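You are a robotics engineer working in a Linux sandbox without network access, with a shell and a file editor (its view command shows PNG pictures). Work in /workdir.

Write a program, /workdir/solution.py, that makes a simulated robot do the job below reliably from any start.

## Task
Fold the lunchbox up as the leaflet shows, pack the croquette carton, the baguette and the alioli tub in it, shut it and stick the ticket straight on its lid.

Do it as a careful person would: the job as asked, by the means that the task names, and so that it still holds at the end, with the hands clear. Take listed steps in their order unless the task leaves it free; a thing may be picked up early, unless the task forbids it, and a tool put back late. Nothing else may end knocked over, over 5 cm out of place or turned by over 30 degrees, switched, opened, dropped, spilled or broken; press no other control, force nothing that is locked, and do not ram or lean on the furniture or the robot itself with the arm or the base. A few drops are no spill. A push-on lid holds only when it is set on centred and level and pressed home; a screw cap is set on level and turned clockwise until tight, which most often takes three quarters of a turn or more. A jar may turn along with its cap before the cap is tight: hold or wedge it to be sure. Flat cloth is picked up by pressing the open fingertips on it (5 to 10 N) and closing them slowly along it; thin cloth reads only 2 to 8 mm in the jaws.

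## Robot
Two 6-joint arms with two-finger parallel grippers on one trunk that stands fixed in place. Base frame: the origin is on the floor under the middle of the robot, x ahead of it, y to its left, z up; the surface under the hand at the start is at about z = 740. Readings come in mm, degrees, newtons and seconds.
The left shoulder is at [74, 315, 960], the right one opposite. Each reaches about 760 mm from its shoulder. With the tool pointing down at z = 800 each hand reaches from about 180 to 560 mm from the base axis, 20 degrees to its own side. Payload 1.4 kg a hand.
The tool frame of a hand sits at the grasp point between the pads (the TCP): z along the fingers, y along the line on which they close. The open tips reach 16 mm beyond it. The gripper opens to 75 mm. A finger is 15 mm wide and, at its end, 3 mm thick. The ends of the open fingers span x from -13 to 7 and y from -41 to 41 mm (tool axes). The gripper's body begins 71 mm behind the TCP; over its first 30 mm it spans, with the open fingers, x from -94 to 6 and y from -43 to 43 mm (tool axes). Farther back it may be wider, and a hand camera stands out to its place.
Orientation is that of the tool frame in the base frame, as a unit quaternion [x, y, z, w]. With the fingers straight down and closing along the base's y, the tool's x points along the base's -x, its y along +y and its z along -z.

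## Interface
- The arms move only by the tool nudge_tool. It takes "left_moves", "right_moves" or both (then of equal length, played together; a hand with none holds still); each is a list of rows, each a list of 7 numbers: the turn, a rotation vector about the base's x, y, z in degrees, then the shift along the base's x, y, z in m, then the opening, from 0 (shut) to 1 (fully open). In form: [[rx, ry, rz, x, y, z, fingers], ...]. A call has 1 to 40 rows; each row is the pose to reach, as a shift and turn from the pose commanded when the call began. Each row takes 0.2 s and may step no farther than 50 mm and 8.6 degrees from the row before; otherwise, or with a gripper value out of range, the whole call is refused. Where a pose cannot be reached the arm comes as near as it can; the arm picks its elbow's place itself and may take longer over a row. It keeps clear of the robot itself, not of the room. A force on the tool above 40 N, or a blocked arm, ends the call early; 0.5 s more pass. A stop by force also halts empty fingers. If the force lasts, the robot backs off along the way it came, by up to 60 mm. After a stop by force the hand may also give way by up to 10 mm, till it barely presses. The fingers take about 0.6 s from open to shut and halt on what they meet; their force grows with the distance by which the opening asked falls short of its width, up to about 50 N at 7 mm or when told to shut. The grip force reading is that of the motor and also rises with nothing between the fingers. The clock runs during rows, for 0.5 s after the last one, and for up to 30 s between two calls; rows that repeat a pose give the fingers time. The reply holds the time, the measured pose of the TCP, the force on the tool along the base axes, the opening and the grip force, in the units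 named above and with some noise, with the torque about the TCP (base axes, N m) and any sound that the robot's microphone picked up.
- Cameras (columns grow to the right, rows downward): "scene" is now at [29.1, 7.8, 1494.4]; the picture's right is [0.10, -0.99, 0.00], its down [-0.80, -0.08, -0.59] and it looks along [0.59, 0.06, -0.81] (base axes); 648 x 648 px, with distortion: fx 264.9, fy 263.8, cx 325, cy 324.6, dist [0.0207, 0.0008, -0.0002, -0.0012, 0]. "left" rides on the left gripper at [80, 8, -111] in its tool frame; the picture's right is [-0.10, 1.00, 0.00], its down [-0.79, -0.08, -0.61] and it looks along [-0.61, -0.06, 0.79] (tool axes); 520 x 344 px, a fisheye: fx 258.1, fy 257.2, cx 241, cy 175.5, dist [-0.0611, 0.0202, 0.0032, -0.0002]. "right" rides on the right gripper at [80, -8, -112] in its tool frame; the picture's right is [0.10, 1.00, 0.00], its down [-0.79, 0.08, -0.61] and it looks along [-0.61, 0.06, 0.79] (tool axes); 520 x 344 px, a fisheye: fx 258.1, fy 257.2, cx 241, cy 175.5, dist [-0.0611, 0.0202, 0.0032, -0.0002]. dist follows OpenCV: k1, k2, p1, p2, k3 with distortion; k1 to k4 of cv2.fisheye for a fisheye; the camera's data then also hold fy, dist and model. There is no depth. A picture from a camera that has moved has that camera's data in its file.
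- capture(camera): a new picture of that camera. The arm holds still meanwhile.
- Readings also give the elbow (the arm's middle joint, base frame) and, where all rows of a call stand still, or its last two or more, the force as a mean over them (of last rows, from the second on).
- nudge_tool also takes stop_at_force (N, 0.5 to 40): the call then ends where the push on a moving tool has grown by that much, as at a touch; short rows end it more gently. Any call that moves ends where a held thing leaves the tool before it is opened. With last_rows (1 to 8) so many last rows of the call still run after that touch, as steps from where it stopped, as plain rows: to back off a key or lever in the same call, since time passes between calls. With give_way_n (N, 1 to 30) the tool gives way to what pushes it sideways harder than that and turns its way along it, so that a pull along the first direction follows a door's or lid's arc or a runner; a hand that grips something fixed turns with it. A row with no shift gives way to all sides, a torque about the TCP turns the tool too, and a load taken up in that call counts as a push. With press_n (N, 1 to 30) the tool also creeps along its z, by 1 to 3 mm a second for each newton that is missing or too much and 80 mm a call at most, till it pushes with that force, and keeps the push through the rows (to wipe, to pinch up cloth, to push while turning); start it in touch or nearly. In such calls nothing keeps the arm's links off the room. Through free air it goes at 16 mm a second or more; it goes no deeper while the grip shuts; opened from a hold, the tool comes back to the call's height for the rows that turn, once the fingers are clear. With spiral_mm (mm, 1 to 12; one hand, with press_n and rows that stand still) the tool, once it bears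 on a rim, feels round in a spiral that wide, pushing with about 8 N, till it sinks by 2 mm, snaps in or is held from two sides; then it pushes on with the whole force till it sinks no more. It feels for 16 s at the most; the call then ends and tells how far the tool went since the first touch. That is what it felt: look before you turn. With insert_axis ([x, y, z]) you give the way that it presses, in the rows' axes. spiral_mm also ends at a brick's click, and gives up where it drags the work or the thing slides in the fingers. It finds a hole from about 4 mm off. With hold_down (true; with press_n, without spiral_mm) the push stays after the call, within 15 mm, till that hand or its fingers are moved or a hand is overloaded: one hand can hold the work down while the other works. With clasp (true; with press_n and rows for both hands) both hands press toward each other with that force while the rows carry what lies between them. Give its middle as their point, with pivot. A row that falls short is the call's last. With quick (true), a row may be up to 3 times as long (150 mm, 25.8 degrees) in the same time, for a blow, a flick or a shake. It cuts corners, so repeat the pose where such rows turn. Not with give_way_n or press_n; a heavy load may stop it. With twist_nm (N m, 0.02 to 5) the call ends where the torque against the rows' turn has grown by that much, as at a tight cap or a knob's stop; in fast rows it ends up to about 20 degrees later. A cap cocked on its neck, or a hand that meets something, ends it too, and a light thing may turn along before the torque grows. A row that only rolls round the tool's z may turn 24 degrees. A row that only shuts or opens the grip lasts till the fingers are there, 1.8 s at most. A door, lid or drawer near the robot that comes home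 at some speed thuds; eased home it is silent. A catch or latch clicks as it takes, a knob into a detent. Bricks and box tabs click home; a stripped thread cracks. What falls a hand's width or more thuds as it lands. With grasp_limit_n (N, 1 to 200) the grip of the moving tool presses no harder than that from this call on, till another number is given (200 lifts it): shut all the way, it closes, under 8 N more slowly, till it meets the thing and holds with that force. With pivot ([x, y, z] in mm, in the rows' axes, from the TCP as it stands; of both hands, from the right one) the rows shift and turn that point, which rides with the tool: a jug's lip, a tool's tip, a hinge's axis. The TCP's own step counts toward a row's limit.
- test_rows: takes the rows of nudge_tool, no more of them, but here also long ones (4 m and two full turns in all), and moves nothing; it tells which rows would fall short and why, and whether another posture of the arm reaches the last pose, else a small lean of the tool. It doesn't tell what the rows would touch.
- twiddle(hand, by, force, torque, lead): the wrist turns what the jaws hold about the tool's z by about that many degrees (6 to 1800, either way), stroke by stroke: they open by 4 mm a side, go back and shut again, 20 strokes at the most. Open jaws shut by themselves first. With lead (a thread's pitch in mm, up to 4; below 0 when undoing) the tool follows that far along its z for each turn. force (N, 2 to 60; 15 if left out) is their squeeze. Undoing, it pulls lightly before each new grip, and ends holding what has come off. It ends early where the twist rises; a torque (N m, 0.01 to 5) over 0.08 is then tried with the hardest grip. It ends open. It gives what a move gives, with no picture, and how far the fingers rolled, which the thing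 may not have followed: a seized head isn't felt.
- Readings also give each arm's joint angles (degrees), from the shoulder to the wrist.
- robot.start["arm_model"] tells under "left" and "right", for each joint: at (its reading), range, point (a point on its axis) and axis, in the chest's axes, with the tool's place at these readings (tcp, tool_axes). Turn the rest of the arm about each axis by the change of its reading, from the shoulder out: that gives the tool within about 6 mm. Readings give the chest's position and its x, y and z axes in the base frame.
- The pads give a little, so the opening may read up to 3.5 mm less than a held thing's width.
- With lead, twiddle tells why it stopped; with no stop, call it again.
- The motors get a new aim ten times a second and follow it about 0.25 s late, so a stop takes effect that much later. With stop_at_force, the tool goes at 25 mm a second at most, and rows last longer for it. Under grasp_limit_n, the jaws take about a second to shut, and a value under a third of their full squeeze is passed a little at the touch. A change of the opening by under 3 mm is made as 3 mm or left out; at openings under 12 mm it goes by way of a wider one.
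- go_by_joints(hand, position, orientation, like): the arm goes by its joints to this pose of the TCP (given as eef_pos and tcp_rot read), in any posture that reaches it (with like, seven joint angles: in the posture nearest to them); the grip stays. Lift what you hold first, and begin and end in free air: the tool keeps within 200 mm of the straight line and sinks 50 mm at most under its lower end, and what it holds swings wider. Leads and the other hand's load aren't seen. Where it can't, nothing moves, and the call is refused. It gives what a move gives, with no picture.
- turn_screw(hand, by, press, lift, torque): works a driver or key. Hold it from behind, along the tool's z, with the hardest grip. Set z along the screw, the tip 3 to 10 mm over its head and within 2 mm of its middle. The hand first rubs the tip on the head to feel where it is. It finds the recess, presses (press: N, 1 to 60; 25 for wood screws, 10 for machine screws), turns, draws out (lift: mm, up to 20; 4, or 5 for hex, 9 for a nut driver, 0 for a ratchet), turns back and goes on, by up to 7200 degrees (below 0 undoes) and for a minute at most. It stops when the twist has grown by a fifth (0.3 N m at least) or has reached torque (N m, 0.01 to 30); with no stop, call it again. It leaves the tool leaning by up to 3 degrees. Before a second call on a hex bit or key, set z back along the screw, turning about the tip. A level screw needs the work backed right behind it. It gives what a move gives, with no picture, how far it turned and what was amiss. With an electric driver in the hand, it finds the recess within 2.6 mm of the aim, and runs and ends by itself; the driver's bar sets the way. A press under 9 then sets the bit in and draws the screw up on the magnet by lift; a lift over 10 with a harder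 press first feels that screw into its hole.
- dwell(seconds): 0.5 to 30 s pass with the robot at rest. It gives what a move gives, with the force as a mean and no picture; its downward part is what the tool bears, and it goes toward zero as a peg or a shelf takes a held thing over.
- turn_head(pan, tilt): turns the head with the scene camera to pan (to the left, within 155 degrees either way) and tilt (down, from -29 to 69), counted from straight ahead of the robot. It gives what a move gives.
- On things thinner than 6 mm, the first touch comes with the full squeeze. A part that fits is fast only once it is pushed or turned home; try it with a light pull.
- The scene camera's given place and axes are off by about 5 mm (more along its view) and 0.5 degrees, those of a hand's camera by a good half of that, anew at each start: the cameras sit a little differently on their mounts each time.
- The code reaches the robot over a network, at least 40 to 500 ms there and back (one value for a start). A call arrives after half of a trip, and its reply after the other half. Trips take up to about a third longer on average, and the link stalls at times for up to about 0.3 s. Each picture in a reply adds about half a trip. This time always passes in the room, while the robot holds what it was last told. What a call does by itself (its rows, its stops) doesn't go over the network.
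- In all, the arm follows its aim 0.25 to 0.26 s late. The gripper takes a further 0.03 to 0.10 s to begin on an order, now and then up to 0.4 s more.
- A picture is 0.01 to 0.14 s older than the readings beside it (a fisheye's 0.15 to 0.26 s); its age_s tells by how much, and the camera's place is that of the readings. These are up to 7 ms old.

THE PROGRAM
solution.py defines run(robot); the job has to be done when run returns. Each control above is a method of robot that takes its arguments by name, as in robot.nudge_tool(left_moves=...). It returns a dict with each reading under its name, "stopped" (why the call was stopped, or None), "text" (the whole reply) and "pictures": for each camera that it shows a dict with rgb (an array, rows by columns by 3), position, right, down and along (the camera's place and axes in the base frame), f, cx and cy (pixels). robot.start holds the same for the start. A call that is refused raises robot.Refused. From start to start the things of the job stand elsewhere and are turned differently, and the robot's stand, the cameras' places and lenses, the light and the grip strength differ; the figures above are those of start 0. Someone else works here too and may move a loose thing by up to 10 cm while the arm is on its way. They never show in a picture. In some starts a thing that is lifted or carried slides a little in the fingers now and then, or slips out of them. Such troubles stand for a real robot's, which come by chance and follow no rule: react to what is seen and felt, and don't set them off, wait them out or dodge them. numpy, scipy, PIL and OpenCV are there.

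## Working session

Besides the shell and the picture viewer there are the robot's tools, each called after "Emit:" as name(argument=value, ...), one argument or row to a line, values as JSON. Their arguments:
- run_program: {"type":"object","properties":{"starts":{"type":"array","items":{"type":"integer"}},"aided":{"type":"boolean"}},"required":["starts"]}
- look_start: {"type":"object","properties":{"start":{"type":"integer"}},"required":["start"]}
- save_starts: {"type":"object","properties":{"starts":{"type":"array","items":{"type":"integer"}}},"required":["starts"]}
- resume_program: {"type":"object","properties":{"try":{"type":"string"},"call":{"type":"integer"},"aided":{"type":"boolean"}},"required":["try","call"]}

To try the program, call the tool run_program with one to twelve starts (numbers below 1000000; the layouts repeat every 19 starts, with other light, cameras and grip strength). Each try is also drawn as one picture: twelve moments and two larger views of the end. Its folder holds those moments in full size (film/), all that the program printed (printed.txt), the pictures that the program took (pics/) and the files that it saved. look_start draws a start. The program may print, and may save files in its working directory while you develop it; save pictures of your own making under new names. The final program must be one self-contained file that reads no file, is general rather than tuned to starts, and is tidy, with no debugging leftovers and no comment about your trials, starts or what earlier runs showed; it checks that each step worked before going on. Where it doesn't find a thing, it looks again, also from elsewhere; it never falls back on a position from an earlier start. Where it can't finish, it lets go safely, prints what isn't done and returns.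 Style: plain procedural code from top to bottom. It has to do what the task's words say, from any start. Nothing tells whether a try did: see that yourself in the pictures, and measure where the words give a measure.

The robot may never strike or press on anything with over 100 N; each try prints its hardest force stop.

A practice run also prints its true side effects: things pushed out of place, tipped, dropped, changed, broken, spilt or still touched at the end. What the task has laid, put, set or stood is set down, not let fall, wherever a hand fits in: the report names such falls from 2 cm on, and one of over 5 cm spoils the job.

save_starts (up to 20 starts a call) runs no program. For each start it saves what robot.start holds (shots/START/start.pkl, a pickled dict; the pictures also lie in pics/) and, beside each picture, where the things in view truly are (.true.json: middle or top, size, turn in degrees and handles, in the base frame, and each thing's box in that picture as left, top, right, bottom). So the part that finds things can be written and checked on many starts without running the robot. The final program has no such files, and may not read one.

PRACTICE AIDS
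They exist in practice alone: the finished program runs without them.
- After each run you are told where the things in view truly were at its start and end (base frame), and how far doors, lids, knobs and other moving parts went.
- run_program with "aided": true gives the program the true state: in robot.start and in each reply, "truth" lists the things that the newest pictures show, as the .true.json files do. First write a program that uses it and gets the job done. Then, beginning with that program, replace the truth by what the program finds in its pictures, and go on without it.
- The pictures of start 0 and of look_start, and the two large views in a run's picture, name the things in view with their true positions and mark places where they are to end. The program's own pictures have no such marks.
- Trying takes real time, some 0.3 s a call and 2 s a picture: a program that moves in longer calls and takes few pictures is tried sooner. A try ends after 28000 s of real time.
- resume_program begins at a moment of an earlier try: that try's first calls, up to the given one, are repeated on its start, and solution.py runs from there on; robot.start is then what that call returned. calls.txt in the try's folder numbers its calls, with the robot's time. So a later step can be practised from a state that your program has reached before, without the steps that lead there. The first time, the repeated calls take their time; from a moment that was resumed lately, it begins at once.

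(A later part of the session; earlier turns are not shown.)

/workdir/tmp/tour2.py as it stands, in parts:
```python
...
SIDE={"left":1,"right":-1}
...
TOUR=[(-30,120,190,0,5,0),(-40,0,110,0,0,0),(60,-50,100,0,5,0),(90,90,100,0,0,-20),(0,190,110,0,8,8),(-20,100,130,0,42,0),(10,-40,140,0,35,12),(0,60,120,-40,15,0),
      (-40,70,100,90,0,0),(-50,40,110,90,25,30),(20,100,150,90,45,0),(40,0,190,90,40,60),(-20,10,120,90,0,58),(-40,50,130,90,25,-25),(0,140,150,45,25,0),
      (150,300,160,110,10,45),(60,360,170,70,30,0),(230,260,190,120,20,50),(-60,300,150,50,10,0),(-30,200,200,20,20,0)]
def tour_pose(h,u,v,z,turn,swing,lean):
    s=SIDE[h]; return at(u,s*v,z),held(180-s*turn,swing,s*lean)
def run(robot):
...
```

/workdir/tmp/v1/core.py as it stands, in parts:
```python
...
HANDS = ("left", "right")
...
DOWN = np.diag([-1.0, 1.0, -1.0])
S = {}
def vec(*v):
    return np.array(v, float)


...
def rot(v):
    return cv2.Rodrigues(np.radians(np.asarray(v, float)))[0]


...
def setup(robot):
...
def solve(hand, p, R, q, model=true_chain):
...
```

```bash
cd /workdir && cat tmp/tour2.py; cat dry.py; cat tmp/d.py; cat lib0.py; cat tmp/fit0.py; cat tmp/lay2.py; cat tmp/p.sh; ls tmp; ls runs | tail -5; ls shots/0 shots/0/pics
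```

```text
import pickle
np.set_printoptions(precision=1, suppress=True, linewidth=200)
SIDE={"left":1,"right":-1}
# u, v(own side +), z, camera turn toward own side, swing, lean toward robot / outward
TOUR=[(-30,120,190,0,5,0),(-40,0,110,0,0,0),(60,-50,100,0,5,0),(90,90,100,0,0,-20),(0,190,110,0,8,8),(-20,100,130,0,42,0),(10,-40,140,0,35,12),(0,60,120,-40,15,0),
      (-40,70,100,90,0,0),(-50,40,110,90,25,30),(20,100,150,90,45,0),(40,0,190,90,40,60),(-20,10,120,90,0,58),(-40,50,130,90,25,-25),(0,140,150,45,25,0),
      (150,300,160,110,10,45),(60,360,170,70,30,0),(230,260,190,120,20,50),(-60,300,150,50,10,0),(-30,200,200,20,20,0)]
def tour_pose(h,u,v,z,turn,swing,lean):
    s=SIDE[h]; return at(u,s*v,z),held(180-s*turn,swing,s*lean)
def run(robot):
    setup(robot); D=[]; T={t['name']:t for t in robot.start['truth']}; c=T['lunchbox']['centre']
    def snap(cam,tag):
        r=robot.capture(camera=cam); take(r); p=dict(r['pictures'][cam]); p['rgb']=cv2.imencode('.png',p['rgb'])[1]
        D.append(dict(tag=tag,cam=cam,pic=p,q={h:S[h]['q'].copy() for h in HANDS},read={k:v for k,v in r.items() if k not in('pictures','text')}))
    home=lambda h:[way(vec(*goal_pose(h)[0][:2],960),speed=250),way(vec(250,SIDE[h]*430,980),rot([0,-5,0])@DOWN,1,speed=250)]
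    move(**{h:home(h) for h in HANDS}); snap('scene','first')
    for h in HANDS:
        S['box']=(vec(np.clip(c[0],355,400),np.clip(c[1],-50,50),740),np.eye(3))
        for i,t in enumerate(TOUR):
            p,R=tour_pose(h,*t)
            move(**{h:[way(p,R,1,speed=250),way(rows=3)]}); snap(h,'tour')
        move(**{h:[way(*tour_pose(h,-30,100,170,0,5,0),speed=250)]})
        B=rot([0,0,T['lunchbox']['yaw']+90])
        for u,v,turn,swing in ((30,0,0,0),(100,80,0,0),(110,0,0,25),(40,-60,0,0),(40,40,90,0),(40,0,90,25)):
            p=vec(*c[:2],743)+B@vec(u+max(0,290-c[0])-max(0,c[0]-360),SIDE[h]*v,0); R=held(180-SIDE[h]*turn,swing)
            if solve(h,p+[0,0,50],R,S[h]['goal'])[1]>1: continue
            move(**{h:[way(p+[0,0,50],R,0.1),way(p+[0,0,25],speed=60),way(p-[0,0,3],speed=15)]})
            for f in (5,10):
                move(**{h:[way(force=[0,0,-f],rows=3),way(force=[0,0,-f],rows=3)]})
                D.append(dict(tag='touch',cam=h,f=f,swing=swing,q={h:S[h]['q'].copy() for h in HANDS},read={k:v for k,v in S['last'].items() if k not in('pictures','text')}))
            snap(h,'pressed')
            move(**{h:[way(rows=2),way(p+[0,0,50],speed=60)]})
        move(**{h:[way(at(-30,0,150),held(180,15))]+home(h)[1:]})
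    snap('scene','last')
    # resync tests
    h='right'; rep=lambda t:print(t,(S[h]['q']-S[h]['aim']).round(2),S['last']['time'])
    move(right=[way(vec(300,-100,850),held(180,10))]); rep('normal')
    S['dry']=1
    move(right=[way(vec(230,-100,830),held(180,30),speed=60),way(vec(300,-100,850),held(180,10),speed=60)]); print(tip_pose(h)[0]); rep('through')
    move(right=[way(vec(230,-100,830),held(180,30),speed=60)]); rep('short')
    q=solve(h,vec(300,-100,850),held(180,10),S[h]['q'])[0]
    for q in (S[h]['q']+0.1*(q-S[h]['q']),q):
        p,R=chain(h,q)[:2]
        try:
            take(robot.go_by_joints(hand=h,position=list(map(float,p)),orientation=list(map(float,Rotation.from_matrix(R).as_quat())))); S[h].update(aim=q.copy(),goal=q.copy()); rep('joints')
        except robot.Refused as e: print('refused',e)
        for k in (1,-1):
            send({h:[(q+2*k,1)]*2+[(q,1)]*4}); rep('after %d'%k)
    send({h:[(q+0.5,1)]*2},stop_at_force=0.5); rep('stop')
    pickle.dump((D,{h:S[h] for h in HANDS},{k:v for k,v in robot.start.items() if k!='pictures'}),open('tour.pkl','wb'))
# offline check of reach and clearances: exec after core.py+model.py+steps
import pickle,types
A=np.array; np.set_printoptions(precision=1,suppress=True,linewidth=200)
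def hand_points(gap,hand):
    P=[];L=[]
    for sg in (1,-1):
        for k in np.linspace(0,1,16):
            z=16-74*k; x0=-3-77*k; th=3+21*k
            for x in np.linspace(x0,6,2+int(8*k)):
                for y in (0,th): P.append((x,sg*(gap/2+y),z)); L.append('tip' if k<0.15 else 'finger')
    w=max(45,gap/2+25)
    for z in (-58,-85):
        for x in np.linspace(-94,6,11):
            for y in np.linspace(-w,w,11):
                if z==-58 and abs(y)<gap/2: P.append((x,y,-70))
                else: P.append((x,y,z))
                L.append('rail')
    for z in np.arange(-85,-230,-15):
        for a in np.radians(np.arange(0,360,30)): P.append((-44+32*np.cos(a),32*np.sin(a),z)); L.append('wrist')
    cy=8 if hand=='left' else -8
    for x in np.arange(-10,75,8): P.append((x,cy,-120)); L.append('stalk')
    for d in np.r_[np.eye(3),-np.eye(3),A([[a,b,c] for a in(1,-1) for b in(1,-1) for c in (1,-1)])/1.73]: P.append(A([88,cy,-118])+17*d); L.append('cam')
    return A(P)-TIP,A(L)
def slab_dist(P,poly):
    a=poly[:,:2]; b=np.roll(a,-1,0); X=P[:,None,:2]-a; E=b-a
    t=np.clip((X*E).sum(2)/(E*E).sum(1),0,1); d=np.linalg.norm(X-t[...,None]*E,axis=2).min(1)
    c=((a[:,1]>P[:,None,1])!=(b[:,1]>P[:,None,1]))&(X[...,0]<E[:,0]*X[...,1]/np.where(E[:,1]==0,1e-9,E[:,1]))
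    d=np.where(c.sum(1)%2==1,0,d)
    return np.hypot(d,np.maximum(abs(P[:,2]-1.5)-1.5,0))
AL,AX=pickle.load(open('tmp/armfit.pkl','rb'))
def spheres(h,q):
    p,R,pts,ax=chain(h,q)
    f=unit(pts[3]-pts[2]); F=[(pts[3],np.c_[f,ax[3],np.cross(f,ax[3])]),(pts[3],np.c_[ax[4],ax[3],np.cross(ax[4],ax[3])]),(pts[5],np.c_[ax[4],np.cross(ax[5],ax[4]),ax[5]]),(p,R)]
    return A([F[l][0]+F[l][1]@x[:3] for l,x in zip(AL,AX)])
def arm_gap(ql,qr):
    return (np.linalg.norm(spheres('left',ql)[:,None]-spheres('right',qr),axis=2)-AX[:,3,None]-AX[:,3]).min()
REPORT={}; QR={}
def note(key,d,info):
    if d<REPORT.get(key,(1e9,))[0]: REPORT[key]=(d,info)
def world_points(h,q,grip):
    p,R,pts,_=true_chain(h,q); P,L=hand_points(grip*75,h); W=P@R.T+p
    return W,L,pts
def check_row(state,folds,moving,forces={}):
    C={h:world_points(h,*state[h]) for h in HANDS}; F=panel_frames(folds)
    for h in moving:
        W,L,pts=C[h]; Bx=(W-S['box'][0])@S['box'][1]; tip=(true_chain(h,state[h][0])[0]-S['box'][0])@S['box'][1]
        q=state[h][0]; lo,hi=QR.get(h,(q,q)); QR[h]=(np.minimum(lo,q),np.maximum(hi,q))
        pc,Rc,_,_=chain(h,q+push_offset(h,q,forces.get(h,np.zeros(6)))); Wc=(hand_points(state[h][1]*75,h)[0]+TIP)@Rc.T+pc
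        d=np.hypot(np.maximum(Wc[:,0]-160,0),np.maximum(np.maximum(780-Wc[:,2],Wc[:,2]-865),0)); i=d.argmin(); note((h,'PLATE'),d[i]-20,(L[i],tip.round()))
        m=L!='tip'; i=np.where(m)[0][W[m,2].argmin()]; note((h,'table'),W[i,2]-740+5,(L[i],tip.round()))
    for h in HANDS:
        W,L,pts=C[h]; Bx=(W-S['box'][0])@S['box'][1]; tip=(true_chain(h,state[h][0])[0]-S['box'][0])@S['box'][1]; m=L!='tip'
        for n,P in PANELS.items():
            R,t=F[n]; d=slab_dist((Bx[m]-t)@R,P['outline']); i=d.argmin(); note((h,n),d[i],(L[m][i],tip.round()))
    from scipy.spatial import cKDTree
    tips=np.concatenate([((true_chain(h,state[h][0])[0]-S['box'][0])@S['box'][1]).round() for h in HANDS])
    def more(h):
        W,L,pts=C[h]; return W
    d,i=cKDTree(C['left'][0]).query(C['right'][0]); j=d.argmin(); note(('both','HANDS'),d[j],(C['right'][1][j],C['left'][1][i[j]],tips))
    note(('both','LIMIT'),arm_gap(*[state[h][0]+push_offset(h,state[h][0],forces.get(h,S[h]['force'])) for h in HANDS])-17,(tips,))
_way=way
def way(*a,**k):
    w=_way(*a,**k); w['folds']=dict(S['folds']); return w
def move(left=None,right=None,**opt):
    rows={}
    for h,ws in zip(HANDS,(left,right)):
        if not ws: continue
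        rows[h]=[]; prev=dict(S['shown'])
        for w in ws:
            st=trace(h,[w])
            for k,s in enumerate(st):
                f={n:prev.get(n,0)+(w['folds'].get(n,0)-prev.get(n,0))*(k+1)/len(st) for n in w['folds']}
                rows[h].append((s[0],s[1],f,s[2]))
            S[h].update(goal=st[-1][0],q=st[-1][0],grip=st[-1][1],force=st[-1][2]); prev=w['folds']
    n=max(len(r) for r in rows.values()); S['t']+=0.2*n+0.9
    for i in range(n):
        st={h:(rows[h][min(i,len(rows[h])-1)][:2] if h in rows else (S[h]['q'],S[h]['grip'])) for h in HANDS}
        f=max(rows.values(),key=len)[i][2]
        check_row(st,f,rows,{h:r[min(i,len(r)-1)][3] for h,r in rows.items()})
    S['shown']=f
    for h in HANDS: S['last'][h+'_finger_gap']=max(S[h]['grip']*75,S.get('drygap',0))
    return True
def settle(*a,**k): S['t']+=1.5
def report(tag,lim=8):
    print('==',tag,'t=%.0f'%S['t'],' '.join(f"{h[0]}:{QR[h][0].round().astype(int)}..{QR[h][1].round().astype(int)}" for h in QR))
    for k,(d,i) in REPORT.items():
        if d<lim: print('    ',k[0],k[1],'%.0f'%d,*i)
    REPORT.clear(); QR.clear(); S['misses']=0
def angles(*a,**k): return {}
def show(*a,**k): pass
def relocate(*a,**k): pass
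def dry_setup(x,y,yaw,start=5):
    setup(types.SimpleNamespace(start=pickle.load(open(f'shots/{start}/start.pkl','rb'))))
    S.update(box=(vec(x,y,740),rot([0,0,yaw])),folds={},shown={},t=0,dry=True)
    S['robot']=types.SimpleNamespace(dwell=lambda **k:None)
def relax(h): S[h]['force']=np.zeros(6)
def tb(p): return p
print=(lambda P:lambda *a,**k:None if str(a[0]).startswith('      f') else P(*a,**k))(print)
DRYFOOD={'croquette carton':[649,225,-86],'baguette':[661,354,151],'alioli tub':[465,390,42]}; SEEN={}
def spot(name):
    SEEN[name]=SEEN.get(name,0)+1
    return DRYFOOD[name] if SEEN[name]==1 else (540,240,-86)
def foods(): pass
import sys
for f in ('core.py','model.py','steps.py','pack.py','lid.py','dry.py'): exec(open(f).read())
dry_setup(*[float(a) for a in sys.argv[1:4]])
first=int(sys.argv[4]) if len(sys.argv)>4 else 0
for i,f in enumerate(STEPS[:int(sys.argv[5])+1 if len(sys.argv)>5 else 99]):
    if i<first:
        _c=check_row; check_row=lambda *a:None; f(); check_row=_c
    else: f(); report(f.__name__)
import numpy as np, cv2
from scipy.spatial.transform import Rotation as Rot
from scipy.optimize import least_squares
np.set_printoptions(precision=1, suppress=True, linewidth=200)
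A=np.array
def rv(v): return Rot.from_rotvec(np.radians(v)).as_matrix()
def tov(R): return np.degrees(Rot.from_matrix(R).as_rotvec())
DOWN=np.diag([-1.,1,-1])
def unit(v):
    v=A(v,float); return v/np.linalg.norm(v)
def frame(z,x):
    z=unit(z); x=A(x,float); x=unit(x-z*(x@z)); return np.c_[x,np.cross(z,x),z]
J=[0,1,3,4,5,6]
class Kin:
    def __init__(s,start,hand):
        m=start['arm_model'][hand]
        s.at=A(m['at'])[J]; s.rng=A(m['range'])[J]; s.pt=A(m['point'])[J]+[0,0,960]; s.ax=A(m['axis'])[J]
        s.ax/=np.linalg.norm(s.ax,axis=1)[:,None]
        s.tcp=A(m['tcp'])+[0,0,960]; s.R0=Rot.from_matrix(A(m['tool_axes']).T).as_matrix()
    def fk(s,q,full=False):
        R=np.eye(3); t=np.zeros(3); P=[];X=[]
        for i in range(6):
            P.append(R@s.pt[i]+t); X.append(R@s.ax[i])
            Ri=cv2.Rodrigues(s.ax[i]*np.radians(q[i]-s.at[i]))[0]
            t=t+R@(s.pt[i]-Ri@s.pt[i]); R=R@Ri
        if full: return R@s.tcp+t,R@s.R0,A(P),A(X)
        return R@s.tcp+t,R@s.R0
    def ik(s,p,R,q0=None,it=60):
        q=A(s.at if q0 is None else q0,float).copy()
        for _ in range(it):
            pp,RR,P,X=s.fk(q,True)
            e=np.r_[p-pp,200*cv2.Rodrigues(R@RR.T)[0].ravel()]
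            if np.linalg.norm(e)<0.05: break
            Jm=np.r_[np.cross(X,pp-P).T,200*X.T]
            dq=np.degrees(np.linalg.solve(Jm.T@Jm+100*np.eye(6),Jm.T@e))
            dq*=min(1,20/np.abs(dq).max())
            q=np.clip(q+dq,s.rng[:,0],s.rng[:,1])
        return q,np.linalg.norm(e)
class Bot:
    def __init__(s,robot):
        s.r=robot; s.last=robot.start
        s.cmd={h:s.pose(h) for h in ('left','right')}
        s.grip={h:min(1,s.last[h+'_finger_gap']/75) for h in ('left','right')}
    def pose(s,h):
        return A(s.last[h+'_eef_pos'],float),Rot.from_quat(s.last[h+'_tcp_rot']).as_matrix()
    def rows(s,h,wps,step=40,turn=7):
        p,R=s.cmd[h]; g=s.grip[h]; out=[]
        for (p1,R1,g1) in wps:
            p1=p if p1 is None else A(p1,float); R1=R if R1 is None else R1; g1=g if g1 is None else g1
            v=tov(R1@R.T); n=int(max(1,np.ceil(np.linalg.norm(p1-p)/step),np.ceil(np.linalg.norm(v)/turn)))
            for i in range(1,n+1): out.append((p+(p1-p)*i/n,rv(v*i/n)@R,g1))
            p,R,g=p1,R1,g1
        return out
    def move(s,left=None,right=None,step=40,turn=7,**kw):
        T={h:s.rows(h,w,step,turn) for h,w in (('left',left),('right',right)) if w}
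        n=max(len(t) for t in T.values())
        for t in T.values(): t+= [t[-1]]*(n-len(t))
        for i in range(0,n,40):
            a={}
            for h,t in T.items():
                p0,R0=s.cmd[h]
                a[h+'_moves']=[[*map(float,tov(R@R0.T)),*map(float,(p-p0)/1000),float(g)] for p,R,g in t[i:i+40]]
            s.last=s.r.nudge_tool(**a,**kw)
            for h,t in T.items():
                p,R,g=t[i:i+40][-1]; s.cmd[h]=(p,R); s.grip[h]=g
            if s.last['stopped']:
                print('STOPPED',s.last['stopped'])
                for h in T: s.cmd[h]=s.pose(h)
                break
        return s.last
    def show(s,tag=''):
        for h in ('left','right'):
            p,R=s.pose(h); print(tag,h,p,'err',p-s.cmd[h][0],tov(R@s.cmd[h][1].T),'F',s.last[h+'_contact_force'],'gap',s.last[h+'_finger_gap'],'q',s.last[h+'_joint angles'])
CAM_AL=A([-0.61,-0.06,0.79])
def cam_R(c):
    return Rot.from_matrix(np.c_[c['right'],c['down'],c['along']]).as_matrix()
def proj_c(c,X):
    X=np.atleast_2d(X); k=c['dist']
    if c['model']=='fisheye':
        r=np.hypot(X[:,0],X[:,1])+1e-9; t=np.arctan2(r,X[:,2]); t2=t*t
        s=t*(1+t2*(k[0]+t2*(k[1]+t2*(k[2]+t2*k[3]))))/r
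        x,y=X[:,0]*s,X[:,1]*s
    else:
        a,b=X[:,0]/X[:,2],X[:,1]/X[:,2]; r2=a*a+b*b; s=1+r2*(k[0]+r2*(k[1]+r2*k[4]))
        x=a*s+2*k[2]*a*b+k[3]*(r2+2*a*a); y=b*s+k[2]*(r2+2*b*b)+2*k[3]*a*b
    return np.c_[c['f']*x+c['cx'],c['fy']*y+c['cy']]
def proj(c,P): return proj_c(c,(np.atleast_2d(P)-A(c['position']))@cam_R(c))
def rays_c(c,uv):
    uv=np.atleast_2d(A(uv,float)); k=A(c['dist'],float)
    x=(uv[:,0]-c['cx'])/c['f']; y=(uv[:,1]-c['cy'])/c['fy']
    if c['model']=='fisheye':
        td=np.hypot(x,y)+1e-9; t=td.copy()
        for _ in range(12):
            t2=t*t; t=td/(1+t2*(k[0]+t2*(k[1]+t2*(k[2]+t2*k[3]))))
        return np.c_[x/td*np.sin(t),y/td*np.sin(t),np.cos(t)]
    n=cv2.undistortPoints(np.c_[x,y][:,None],np.eye(3),k)[:,0]
    d=np.c_[n,np.ones(len(n))]; return d/np.linalg.norm(d,axis=1)[:,None]
def back(c,uv,z):
    d=rays_c(c,uv)@cam_R(c).T; o=A(c['position'])
    return o+d*((z-o[2])/d[:,2])[:,None]
exec(open('lib0.py').read()); exec(open('boxm.py').read())
import pickle
from scipy.ndimage import map_coordinates
def flat_outline(step=6):
    sc=4; m=np.zeros((520*sc,520*sc),np.uint8)
    for P in PANELS.values(): cv2.fillPoly(m,[((P['poly'][:,:2]+[180,260])*sc*16).astype(np.int32)],1,8,4)
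    m=cv2.morphologyEx(m,cv2.MORPH_CLOSE,np.ones((21,21)))
    pts=[];nrm=[]
    for P in PANELS.values():
        for a,b in zip(P['poly'],np.roll(P['poly'],-1,0)):
            L=np.linalg.norm(b-a)
            if L<8: continue
            t=(b-a)/L; n=A([t[1],-t[0],0])
            k=max(1,int(L/step))
            for s in (np.arange(k)+.5)/k:
                p=a+(b-a)*s
                ins=lambda d:m[int((p[1]+d*n[1]+260)*sc),int((p[0]+d*n[0]+180)*sc)]
                if ins(2) and not ins(-2) and not ins(-6): pts.append(p);nrm.append(-n)
                elif ins(-2) and not ins(2) and not ins(6): pts.append(p);nrm.append(n)
    return A(pts),A(nrm)
OP,ON=flat_outline()
def feats(c):
    im=cv2.GaussianBlur(c['rgb'].astype(np.float32),(0,0),0.7)+3
    ch=np.log(im[...,1]/im[...,2])
    dark=im.max(2)<85
    dark=cv2.dilate(dark.astype(np.uint8),np.ones((5,5)))
    return ch,dark
def match(c,F,Rc,pc,P,N,rng):
    ch,dark=F
    uv=proj_c(c,(P-pc)@Rc); T=np.cross(N,[0,0,1]); t=proj_c(c,(P+T-pc)@Rc)-uv; t/=np.linalg.norm(t,axis=1)[:,None]
    n=np.c_[t[:,1],-t[:,0]]; n*=np.sign(((proj_c(c,(P+N-pc)@Rc)-uv)*n).sum(1))[:,None]
    s=np.arange(-rng-3,rng+3.1,0.5); X=uv[:,None]+s[None,:,None]*n[:,None]
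    v=map_coordinates(ch,[X[...,1],X[...,0]],order=1,cval=0); d=map_coordinates(dark,[X[...,1],X[...,0]],order=0,cval=1)
    g=(v[:,:-4]-v[:,4:])*(1-np.maximum(d[:,:-4],d[:,4:]))*(v[:,:-4]<0.55); sm=s[2:-2]
    k=np.argmax(g*np.exp(-0.5*(sm/(rng*1.2))**2),1); i=np.arange(len(k)); k=np.clip(k,2,len(sm)-3)
    w=np.clip(A([g[i,k+j] for j in range(-2,3)])-0.6*g[i,k],0,9)+1e-9
    off=sm[k]+0.5*(w*np.arange(-2,3)[:,None]).sum(0)/w.sum(0)
    ok=(g[i,k]>0.07)&(d[:,len(s)//2]==0)
    return ok,uv+n*off[:,None],n
def fit_cam(c,P,N,R0,p0,ranges=(35,25,15,8,4,3,3)):
    F=feats(c); x=np.zeros(6)
    for rng in ranges:
        ok,U,n=match(c,F,rv(x[:3])@R0,p0+x[3:],P,N,rng)
        f=lambda x:np.r_[((proj_c(c,(P[ok]-p0-x[3:])@(rv(x[:3])@R0))-U[ok])*n[ok]).sum(1),x[:3]/10,x[3:]/(30 if rng<10 else 2)]
        r=least_squares(f,x,loss='cauchy',f_scale=max(0.5,rng/6)); x=r.x
    return x,ok,r.fun[:-6]
if __name__=='__main__':
    log,pics,start=pickle.load(open('runs/005_start5/cal.pkl','rb'))
    # box pose from all truth points
    T={t['name']:t for t in start['truth']}
    c=A([352,15,743.]); Rb=rv([0,0,-3.7])
    P=OP@Rb.T+c; N=ON@Rb.T; out=[]; res=[[] for _ in OP]
    for h,p,l in pics:
        R0=cam_R(p); p0=A(p['position'])
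        x,ok,r=fit_cam(p,P,N,R0,p0)
        Rc=rv(x[:3])@R0; pc=p0+x[3:]
        print(h,'rot',x[:3],'in cam',x[:3]@R0,'pos',x[3:],ok.sum(),'med %.2f'%np.median(abs(r)))
        out.append((h,p,l,Rc,pc))
    pickle.dump((out,start),open('tmp/calfit.pkl','wb'))
    # mean rectified picture
    sc=3
    U,V=np.meshgrid(np.arange(315,-140,-1/sc),np.arange(250,-10,-1/sc),indexing='ij')
    S=0;W=0
    for h,p,l,Rc,pc in out[1:]:
      for sg in (1,-1):
        X=np.c_[U.ravel(),sg*V.ravel(),0*U.ravel()]@Rb.T+c
        uv=proj_c(p,(X-pc)@Rc).astype(np.float32); mx,my=uv[:,0].reshape(U.shape),uv[:,1].reshape(U.shape)
        im=cv2.remap(p['rgb'],mx,my,cv2.INTER_CUBIC).astype(float); ok=cv2.remap(cv2.erode(1-feats(p)[1],np.ones((9,9))),mx,my,cv2.INTER_NEAREST)
        d=np.linalg.norm(X-pc,axis=1).reshape(U.shape); w=ok*((pc[2]-743)/d)**2*(200/d)**5
        S=S+im*w[...,None]; W=W+w
    m=(S/(W[...,None]+1e-9)); m=np.clip((m-90)*1.9,0,255).astype(np.uint8)[...,::-1].copy()
    for P in PANELS.values():
        for q in P['poly']: cv2.circle(m,(int(round((250-q[1])*sc)),int(round((315-q[0])*sc))),2,(255,0,0),-1)
    for u in range(-130,311,10):
        cv2.line(m,(0,(315-u)*sc),(8,(315-u)*sc),(0,0,255)); 
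        if u%20==0: cv2.putText(m,str(u),(10,(315-u)*sc+4),0,0.4,(0,0,255))
    for v in range(0,251,10):
        cv2.line(m,((250-v)*sc,0),((250-v)*sc,8),(0,0,255)); 
        if v%20==0: cv2.putText(m,str(v),((250-v)*sc-10,20),0,0.4,(0,0,255))
    cv2.imwrite('tmp/a.png',m)
import json,glob
for f in ('core.py','model.py'): exec(open('tmp/v1/'+f).read())
def things(n):
    d={}
    for f in glob.glob(f'shots/{n}/pics/*.true.json'):
        T=json.load(open(f)); T=T if isinstance(T,list) else T['things']
        d.update({t['name']:t for t in T})
    t=d['ticket']; a=np.radians(t['yaw']+90)
    d['label feeder']=dict(centre=[t['centre'][0]+43*np.cos(a),t['centre'][1]+43*np.sin(a)],yaw=t['yaw'],size=[120,118,75])
    return d
def rect(t):
    return (np.array([[1,1],[1,-1],[-1,-1],[-1,1]])*np.array(t['size'][:2])/2)@rot([0,0,t['yaw']])[:2,:2].T+t['centre'][:2]
if __name__=='__main__':
  out=[];k=0.31
  px=lambda P:np.c_[(610-P[:,1])*k,(860-P[:,0])*k].astype(np.int32)
  for n in range(19):
    d=things(n); im=np.full((240,380,3),255,np.uint8); b=d['lunchbox']
    for P in PANELS.values(): cv2.fillPoly(im,[px(P['outline']@rot([0,0,b['yaw']+90]).T+b['centre'])],(170,210,230))
    for x,c in ((325,(0,0,255)),(395,(0,160,0))):
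        for nm,P in PANELS.items():
            if x==325 or not any(w in nm for w in('lid','wing','tuck')): cv2.polylines(im,[px(P['outline']+[x,0,0])],True,c)
    for nm in ('croquette carton','baguette','alioli tub','ticket','label feeder'):
        if nm in d: cv2.polylines(im,[px(rect(d[nm]))],True,(0,0,0)); cv2.putText(im,nm[0],tuple(px(np.array([d[nm]['centre']]))[0]),0,0.35,(255,0,0))
    cv2.circle(im,tuple(px(np.array([[60,300]]))[0]),int(625*k),(200,200,200))
    cv2.putText(im,str(n),(3,14),0,0.5,(0,0,0)); cv2.rectangle(im,(0,0),(379,239),(0,0,0)); out.append(im)
  out.append(out[0]*0)
  cv2.imwrite('tmp/a.png',np.vstack([np.hstack(out[i:i+4]) for i in range(0,20,4)]))
#!/bin/bash
# p.sh RUN FIRST LAST
sed -n "${2:-1},${3:-999}p" runs/$(printf %03d $1)_*/printed.txt | sed -e 's/LI=9[12] //; s/LO=90 //; s/LT=8[78] //; s/RI=89 //; s/RO=90 //; s/RT=90 //; s/front=\(90\|89\) //; s/[LR][BF]E=90 //g' | cut -c1-150
a.png
all0.png
all1.png
armfit.pkl
armfit.py
b.png
calfit.pkl
d.py
d2.py
fit0.py
k.py
lay.py
lay2.py
lid_old1.py
lid_old2.py
m.py
p.sh
r.py
r1.py
reach.py
sheet.py
steps_main.py
steps_old1.py
steps_old2.py
steps_old3.py
t.py
tour.py
tour2.py
tourfit.py
v1
063_start5
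064_start5
065_start5
066_start5
067_start5
shots/0:
pics
start.pkl

shots/0/pics:
000_left.json
000_left.png
000_left.true.json
000_right.json
000_right.png
000_right.true.json
000_scene.json
000_scene.png
000_scene.true.json
```

```bash
cd /workdir && python3 - <<'E'
import cv2,numpy as np
ims=[cv2.imread(f'shots/{n}/pics/000_scene.png') for n in (0,1,5,6,11,13)]
print([i.shape for i in ims])
cv2.imwrite('tmp/a.png',np.vstack([np.hstack([cv2.resize(i,(648,648)) for i in ims[k:k+3]]) for k in (0,3)]))
E
cat tmp/tourfit.py | head -80
```

```text
[(648, 648, 3), (648, 648, 3), (648, 648, 3), (648, 648, 3), (648, 648, 3), (648, 648, 3)]
import pickle
exec(open('core.py').read())
np.set_printoptions(precision=2,suppress=True,linewidth=200)
def grav(h,q):
    p,R,pts,ax=chain(h,q); g=vec(0,0,-9.81)
    # unit-mass torques of points: hand, hand offset, wrist, forearm, upper arm
    out=[]
    for c,last in ((pts[5]+R[:,2]*100,6),(pts[5]+R[:,2]*100+R[:,0]*50,6),(pts[4],4),(pts[3],3),(pts[2],2)):
        t=(cross(ax,c-pts)@g)/1000; t[last:]=0; out.append(t)
    return np.array(out)
for st in (5,6,7,8):
    data,arms=pickle.load(open(f'runs/043_start{st}/tour.pkl','rb'))
    for h in HANDS:
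        S[h]=arms[h]
        Q=np.array([d[h][0] for d in data]); U=np.array([d[h][1] for d in data])-Q; D=np.array([d[h][3] for d in data])-Q
        bias=(U+D)/2; db=np.abs(U-D)/2
        print(st,h,'bias',bias.mean(0),'sd',bias.std(0),'db',db.mean(0),'sd',db.std(0))
        if st==5 and h=='right':
            for q,b,d in zip(Q,bias,db): G=grav(h,q); print('   ',q.round().astype(int),b,d,G[0])
print('----')
Gs=[];DB=[];B=[]
for st in (5,6,7,8):
    data,arms=pickle.load(open(f'runs/043_start{st}/tour.pkl','rb'))
    for h in HANDS:
        S[h]=arms[h]
        for d in data:
            q=d[h][0]; U=d[h][1]-q; D=d[h][3]-q
            Gs.append(grav(h,q)); DB.append(np.abs(U-D)/2); B.append((U+D)/2)
Gs=np.array(Gs);DB=np.array(DB);B=np.array(B)
def model(x):
    t=np.einsum('k,nkj->nj',x[:5],Gs); return t, x[5:11]+np.abs(t)*x[11:17]*180/np.pi/STIFFNESS
def res(x): return np.r_[(model(x)[1]-DB).ravel(),(x[:2].sum()-1)*10,0.01*x[2:5],0.01*(x[11:17]-0.1)]
x=least_squares(res,np.r_[1,0,.5,1,1,DEAD_BAND*.5,[.1]*6]).x
print(x); t,m=model(x); print('rms',(m-DB).std(0),'before',(DEAD_BAND-DB).std(0),np.sqrt(((DEAD_BAND-DB)**2).mean(0)))
print('bias/t',[(np.polyfit(t[:,j],B[:,j],1)) for j in (1,2,3,4)])
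print('====')
for k,name in ((0,'hand'),(2,'wrist')):
  for j in range(6):
    X=np.c_[np.ones(len(DB)),np.abs(Gs[:,k,j])]; c=np.linalg.lstsq(X,DB[:,j],rcond=None)[0]; print(name,j,c.round(3),'%.3f'%(X@c-DB[:,j]).std())
print(B.mean(0))
```

View /workdir/tmp/a.png

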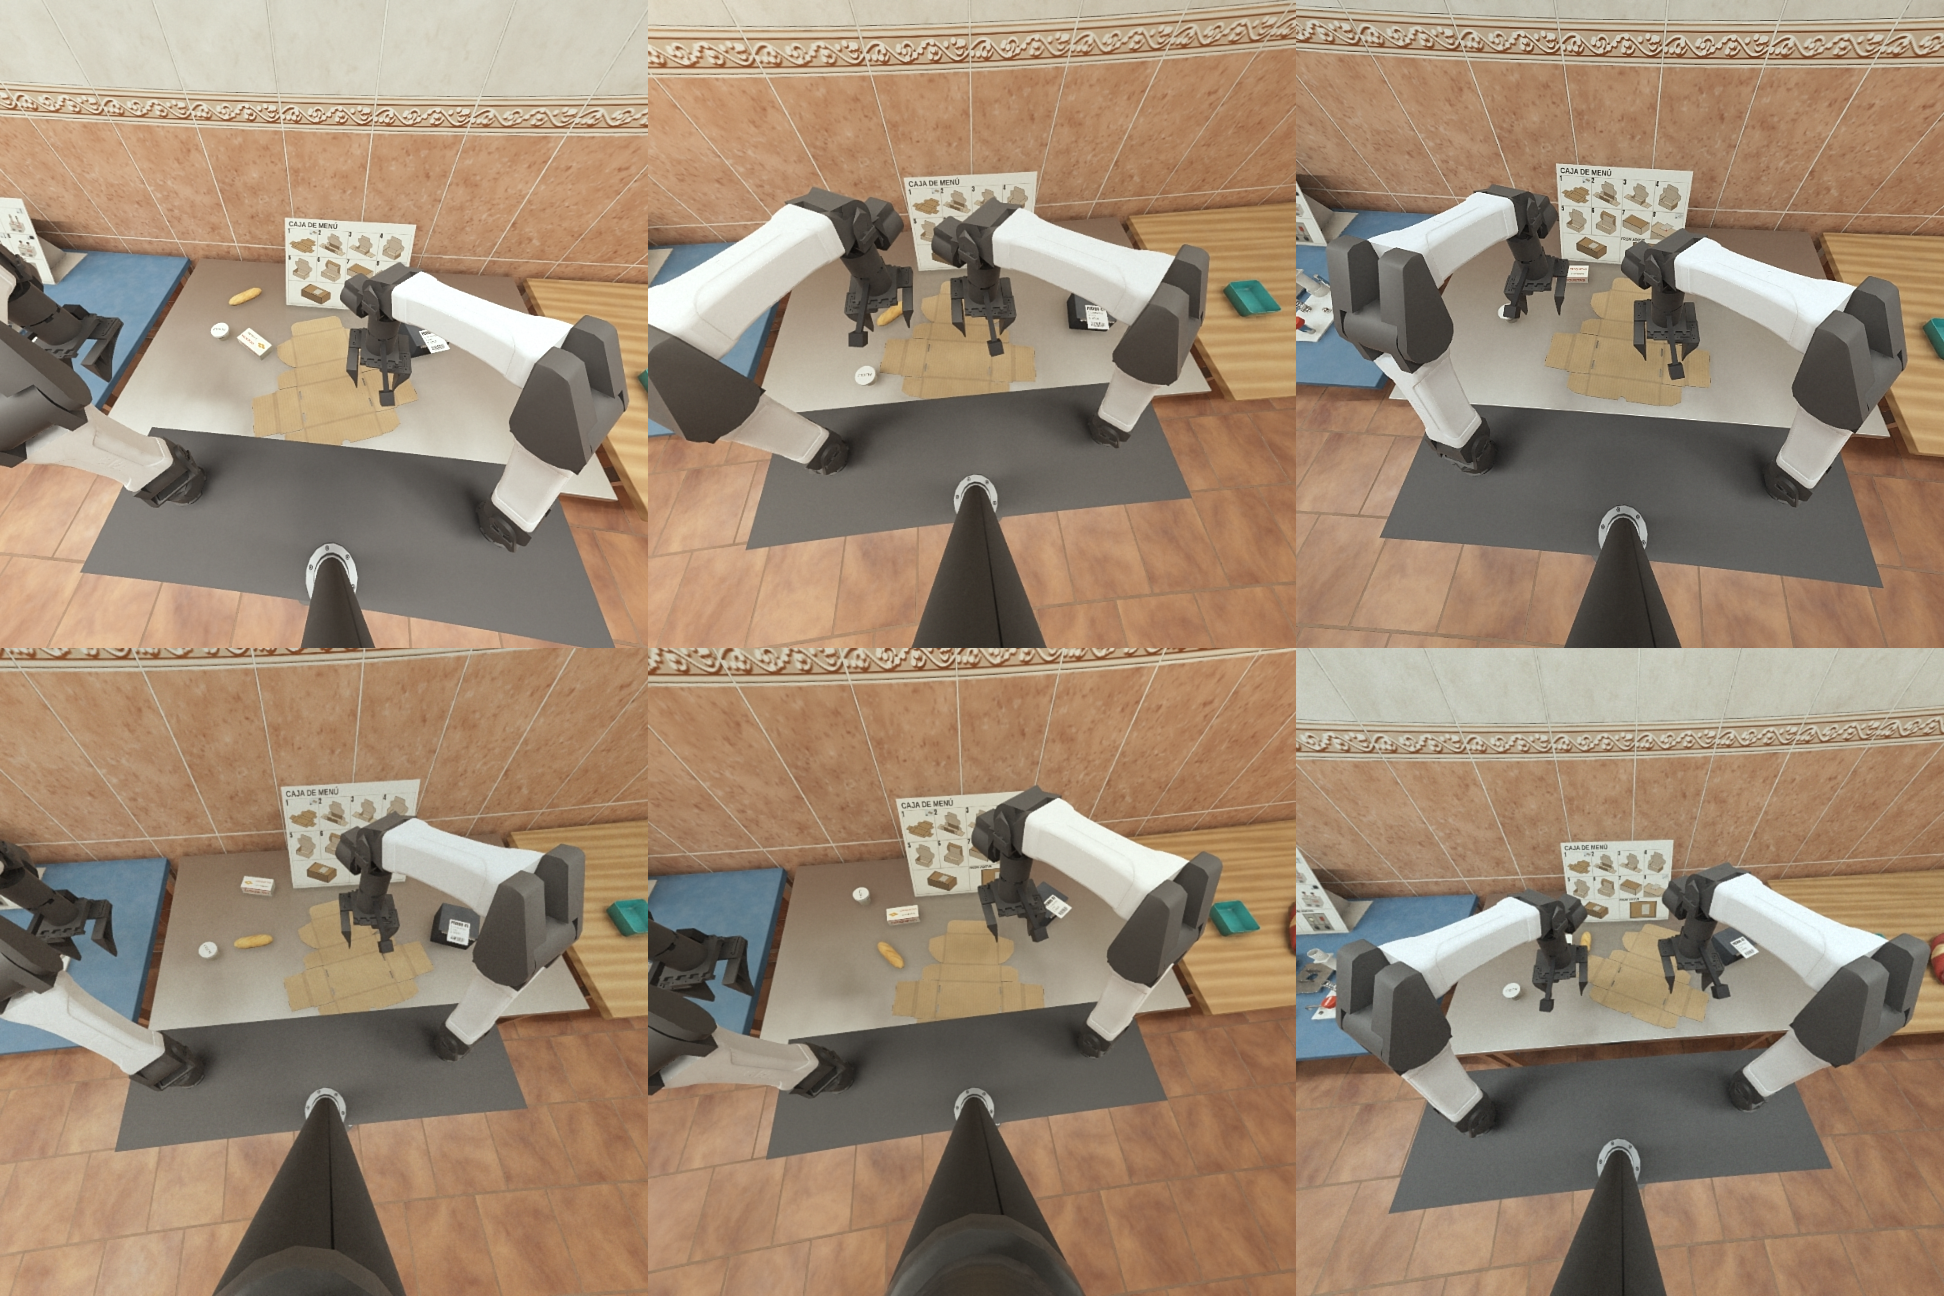

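```bash
cd /workdir && python3 - <<'E'
s=open('tmp/tour2.py').read()
s=s.replace("(60,-50,100,0,5,0)","(20,0,100,0,14,0)").replace("(150,300,160,110,10,45)","(130,300,160,80,10,45)").replace("(230,260,190,120,20,50)","(200,260,190,85,20,50)")
open('tmp/tour2.py','w').write(s)
E
cat > tmp/t.py <<'E'
import pickle,types
for f in ('core.py','model.py','tmp/tour2.py'): exec(open(f).read())
setup(types.SimpleNamespace(start=pickle.load(open('shots/5/start.pkl','rb'))))
for h in HANDS:
  for x,y in ((355,-50),(355,50),(400,-50),(400,50)):
    S['box']=(vec(x,y,740),np.eye(3)); out=[]
    q=solve(h,vec(250,SIDE[h]*430,980),rot([0,-5,0])@DOWN,S[h]['q'])[0]
    for i,t in enumerate(TOUR):
        p,R=tour_pose(h,*t); q2,m=solve(h,p,R,q)
        if m>1 or q2[2]<25: out.append((i,round(m),q2.round()))
        else: q=q2
    print(h,x,y,out)
E
python3 tmp/t.py
```

```text
left 355 -50 []
left 355 50 []
left 400 -50 []
left 400 50 []
right 355 -50 []
right 355 50 []
right 400 -50 []
right 400 50 []
```

```bash
cd /workdir && python3 - <<'E'
s=open('tmp/tour2.py').read()
s=s.replace("if solve(h,p+[0,0,50],R,S[h]['goal'])[1]>1: continue","q,m=solve(h,p+[0,0,50],R,S[h]['goal'])\n            if m>1 or q[2]<25: continue")
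s=s.replace("def run(robot):\n    setup(robot); D=[];","D=[]\ndef run(robot):\n    try: run2(robot)\n    except Exception as e: print('EXC',repr(e))\n    pickle.dump((D,{h:S[h] for h in HANDS},{k:v for k,v in robot.start.items() if k!='pictures'}),open('tour.pkl','wb'))\ndef run2(robot):\n    setup(robot);")
s=s[:s.rindex("    pickle.dump((D")]
open('tmp/tour2.py','w').write(s)
E
cat core.py model.py tmp/tour2.py > solution.py; python3 -c "import solution"
```

```text
(no output)
```

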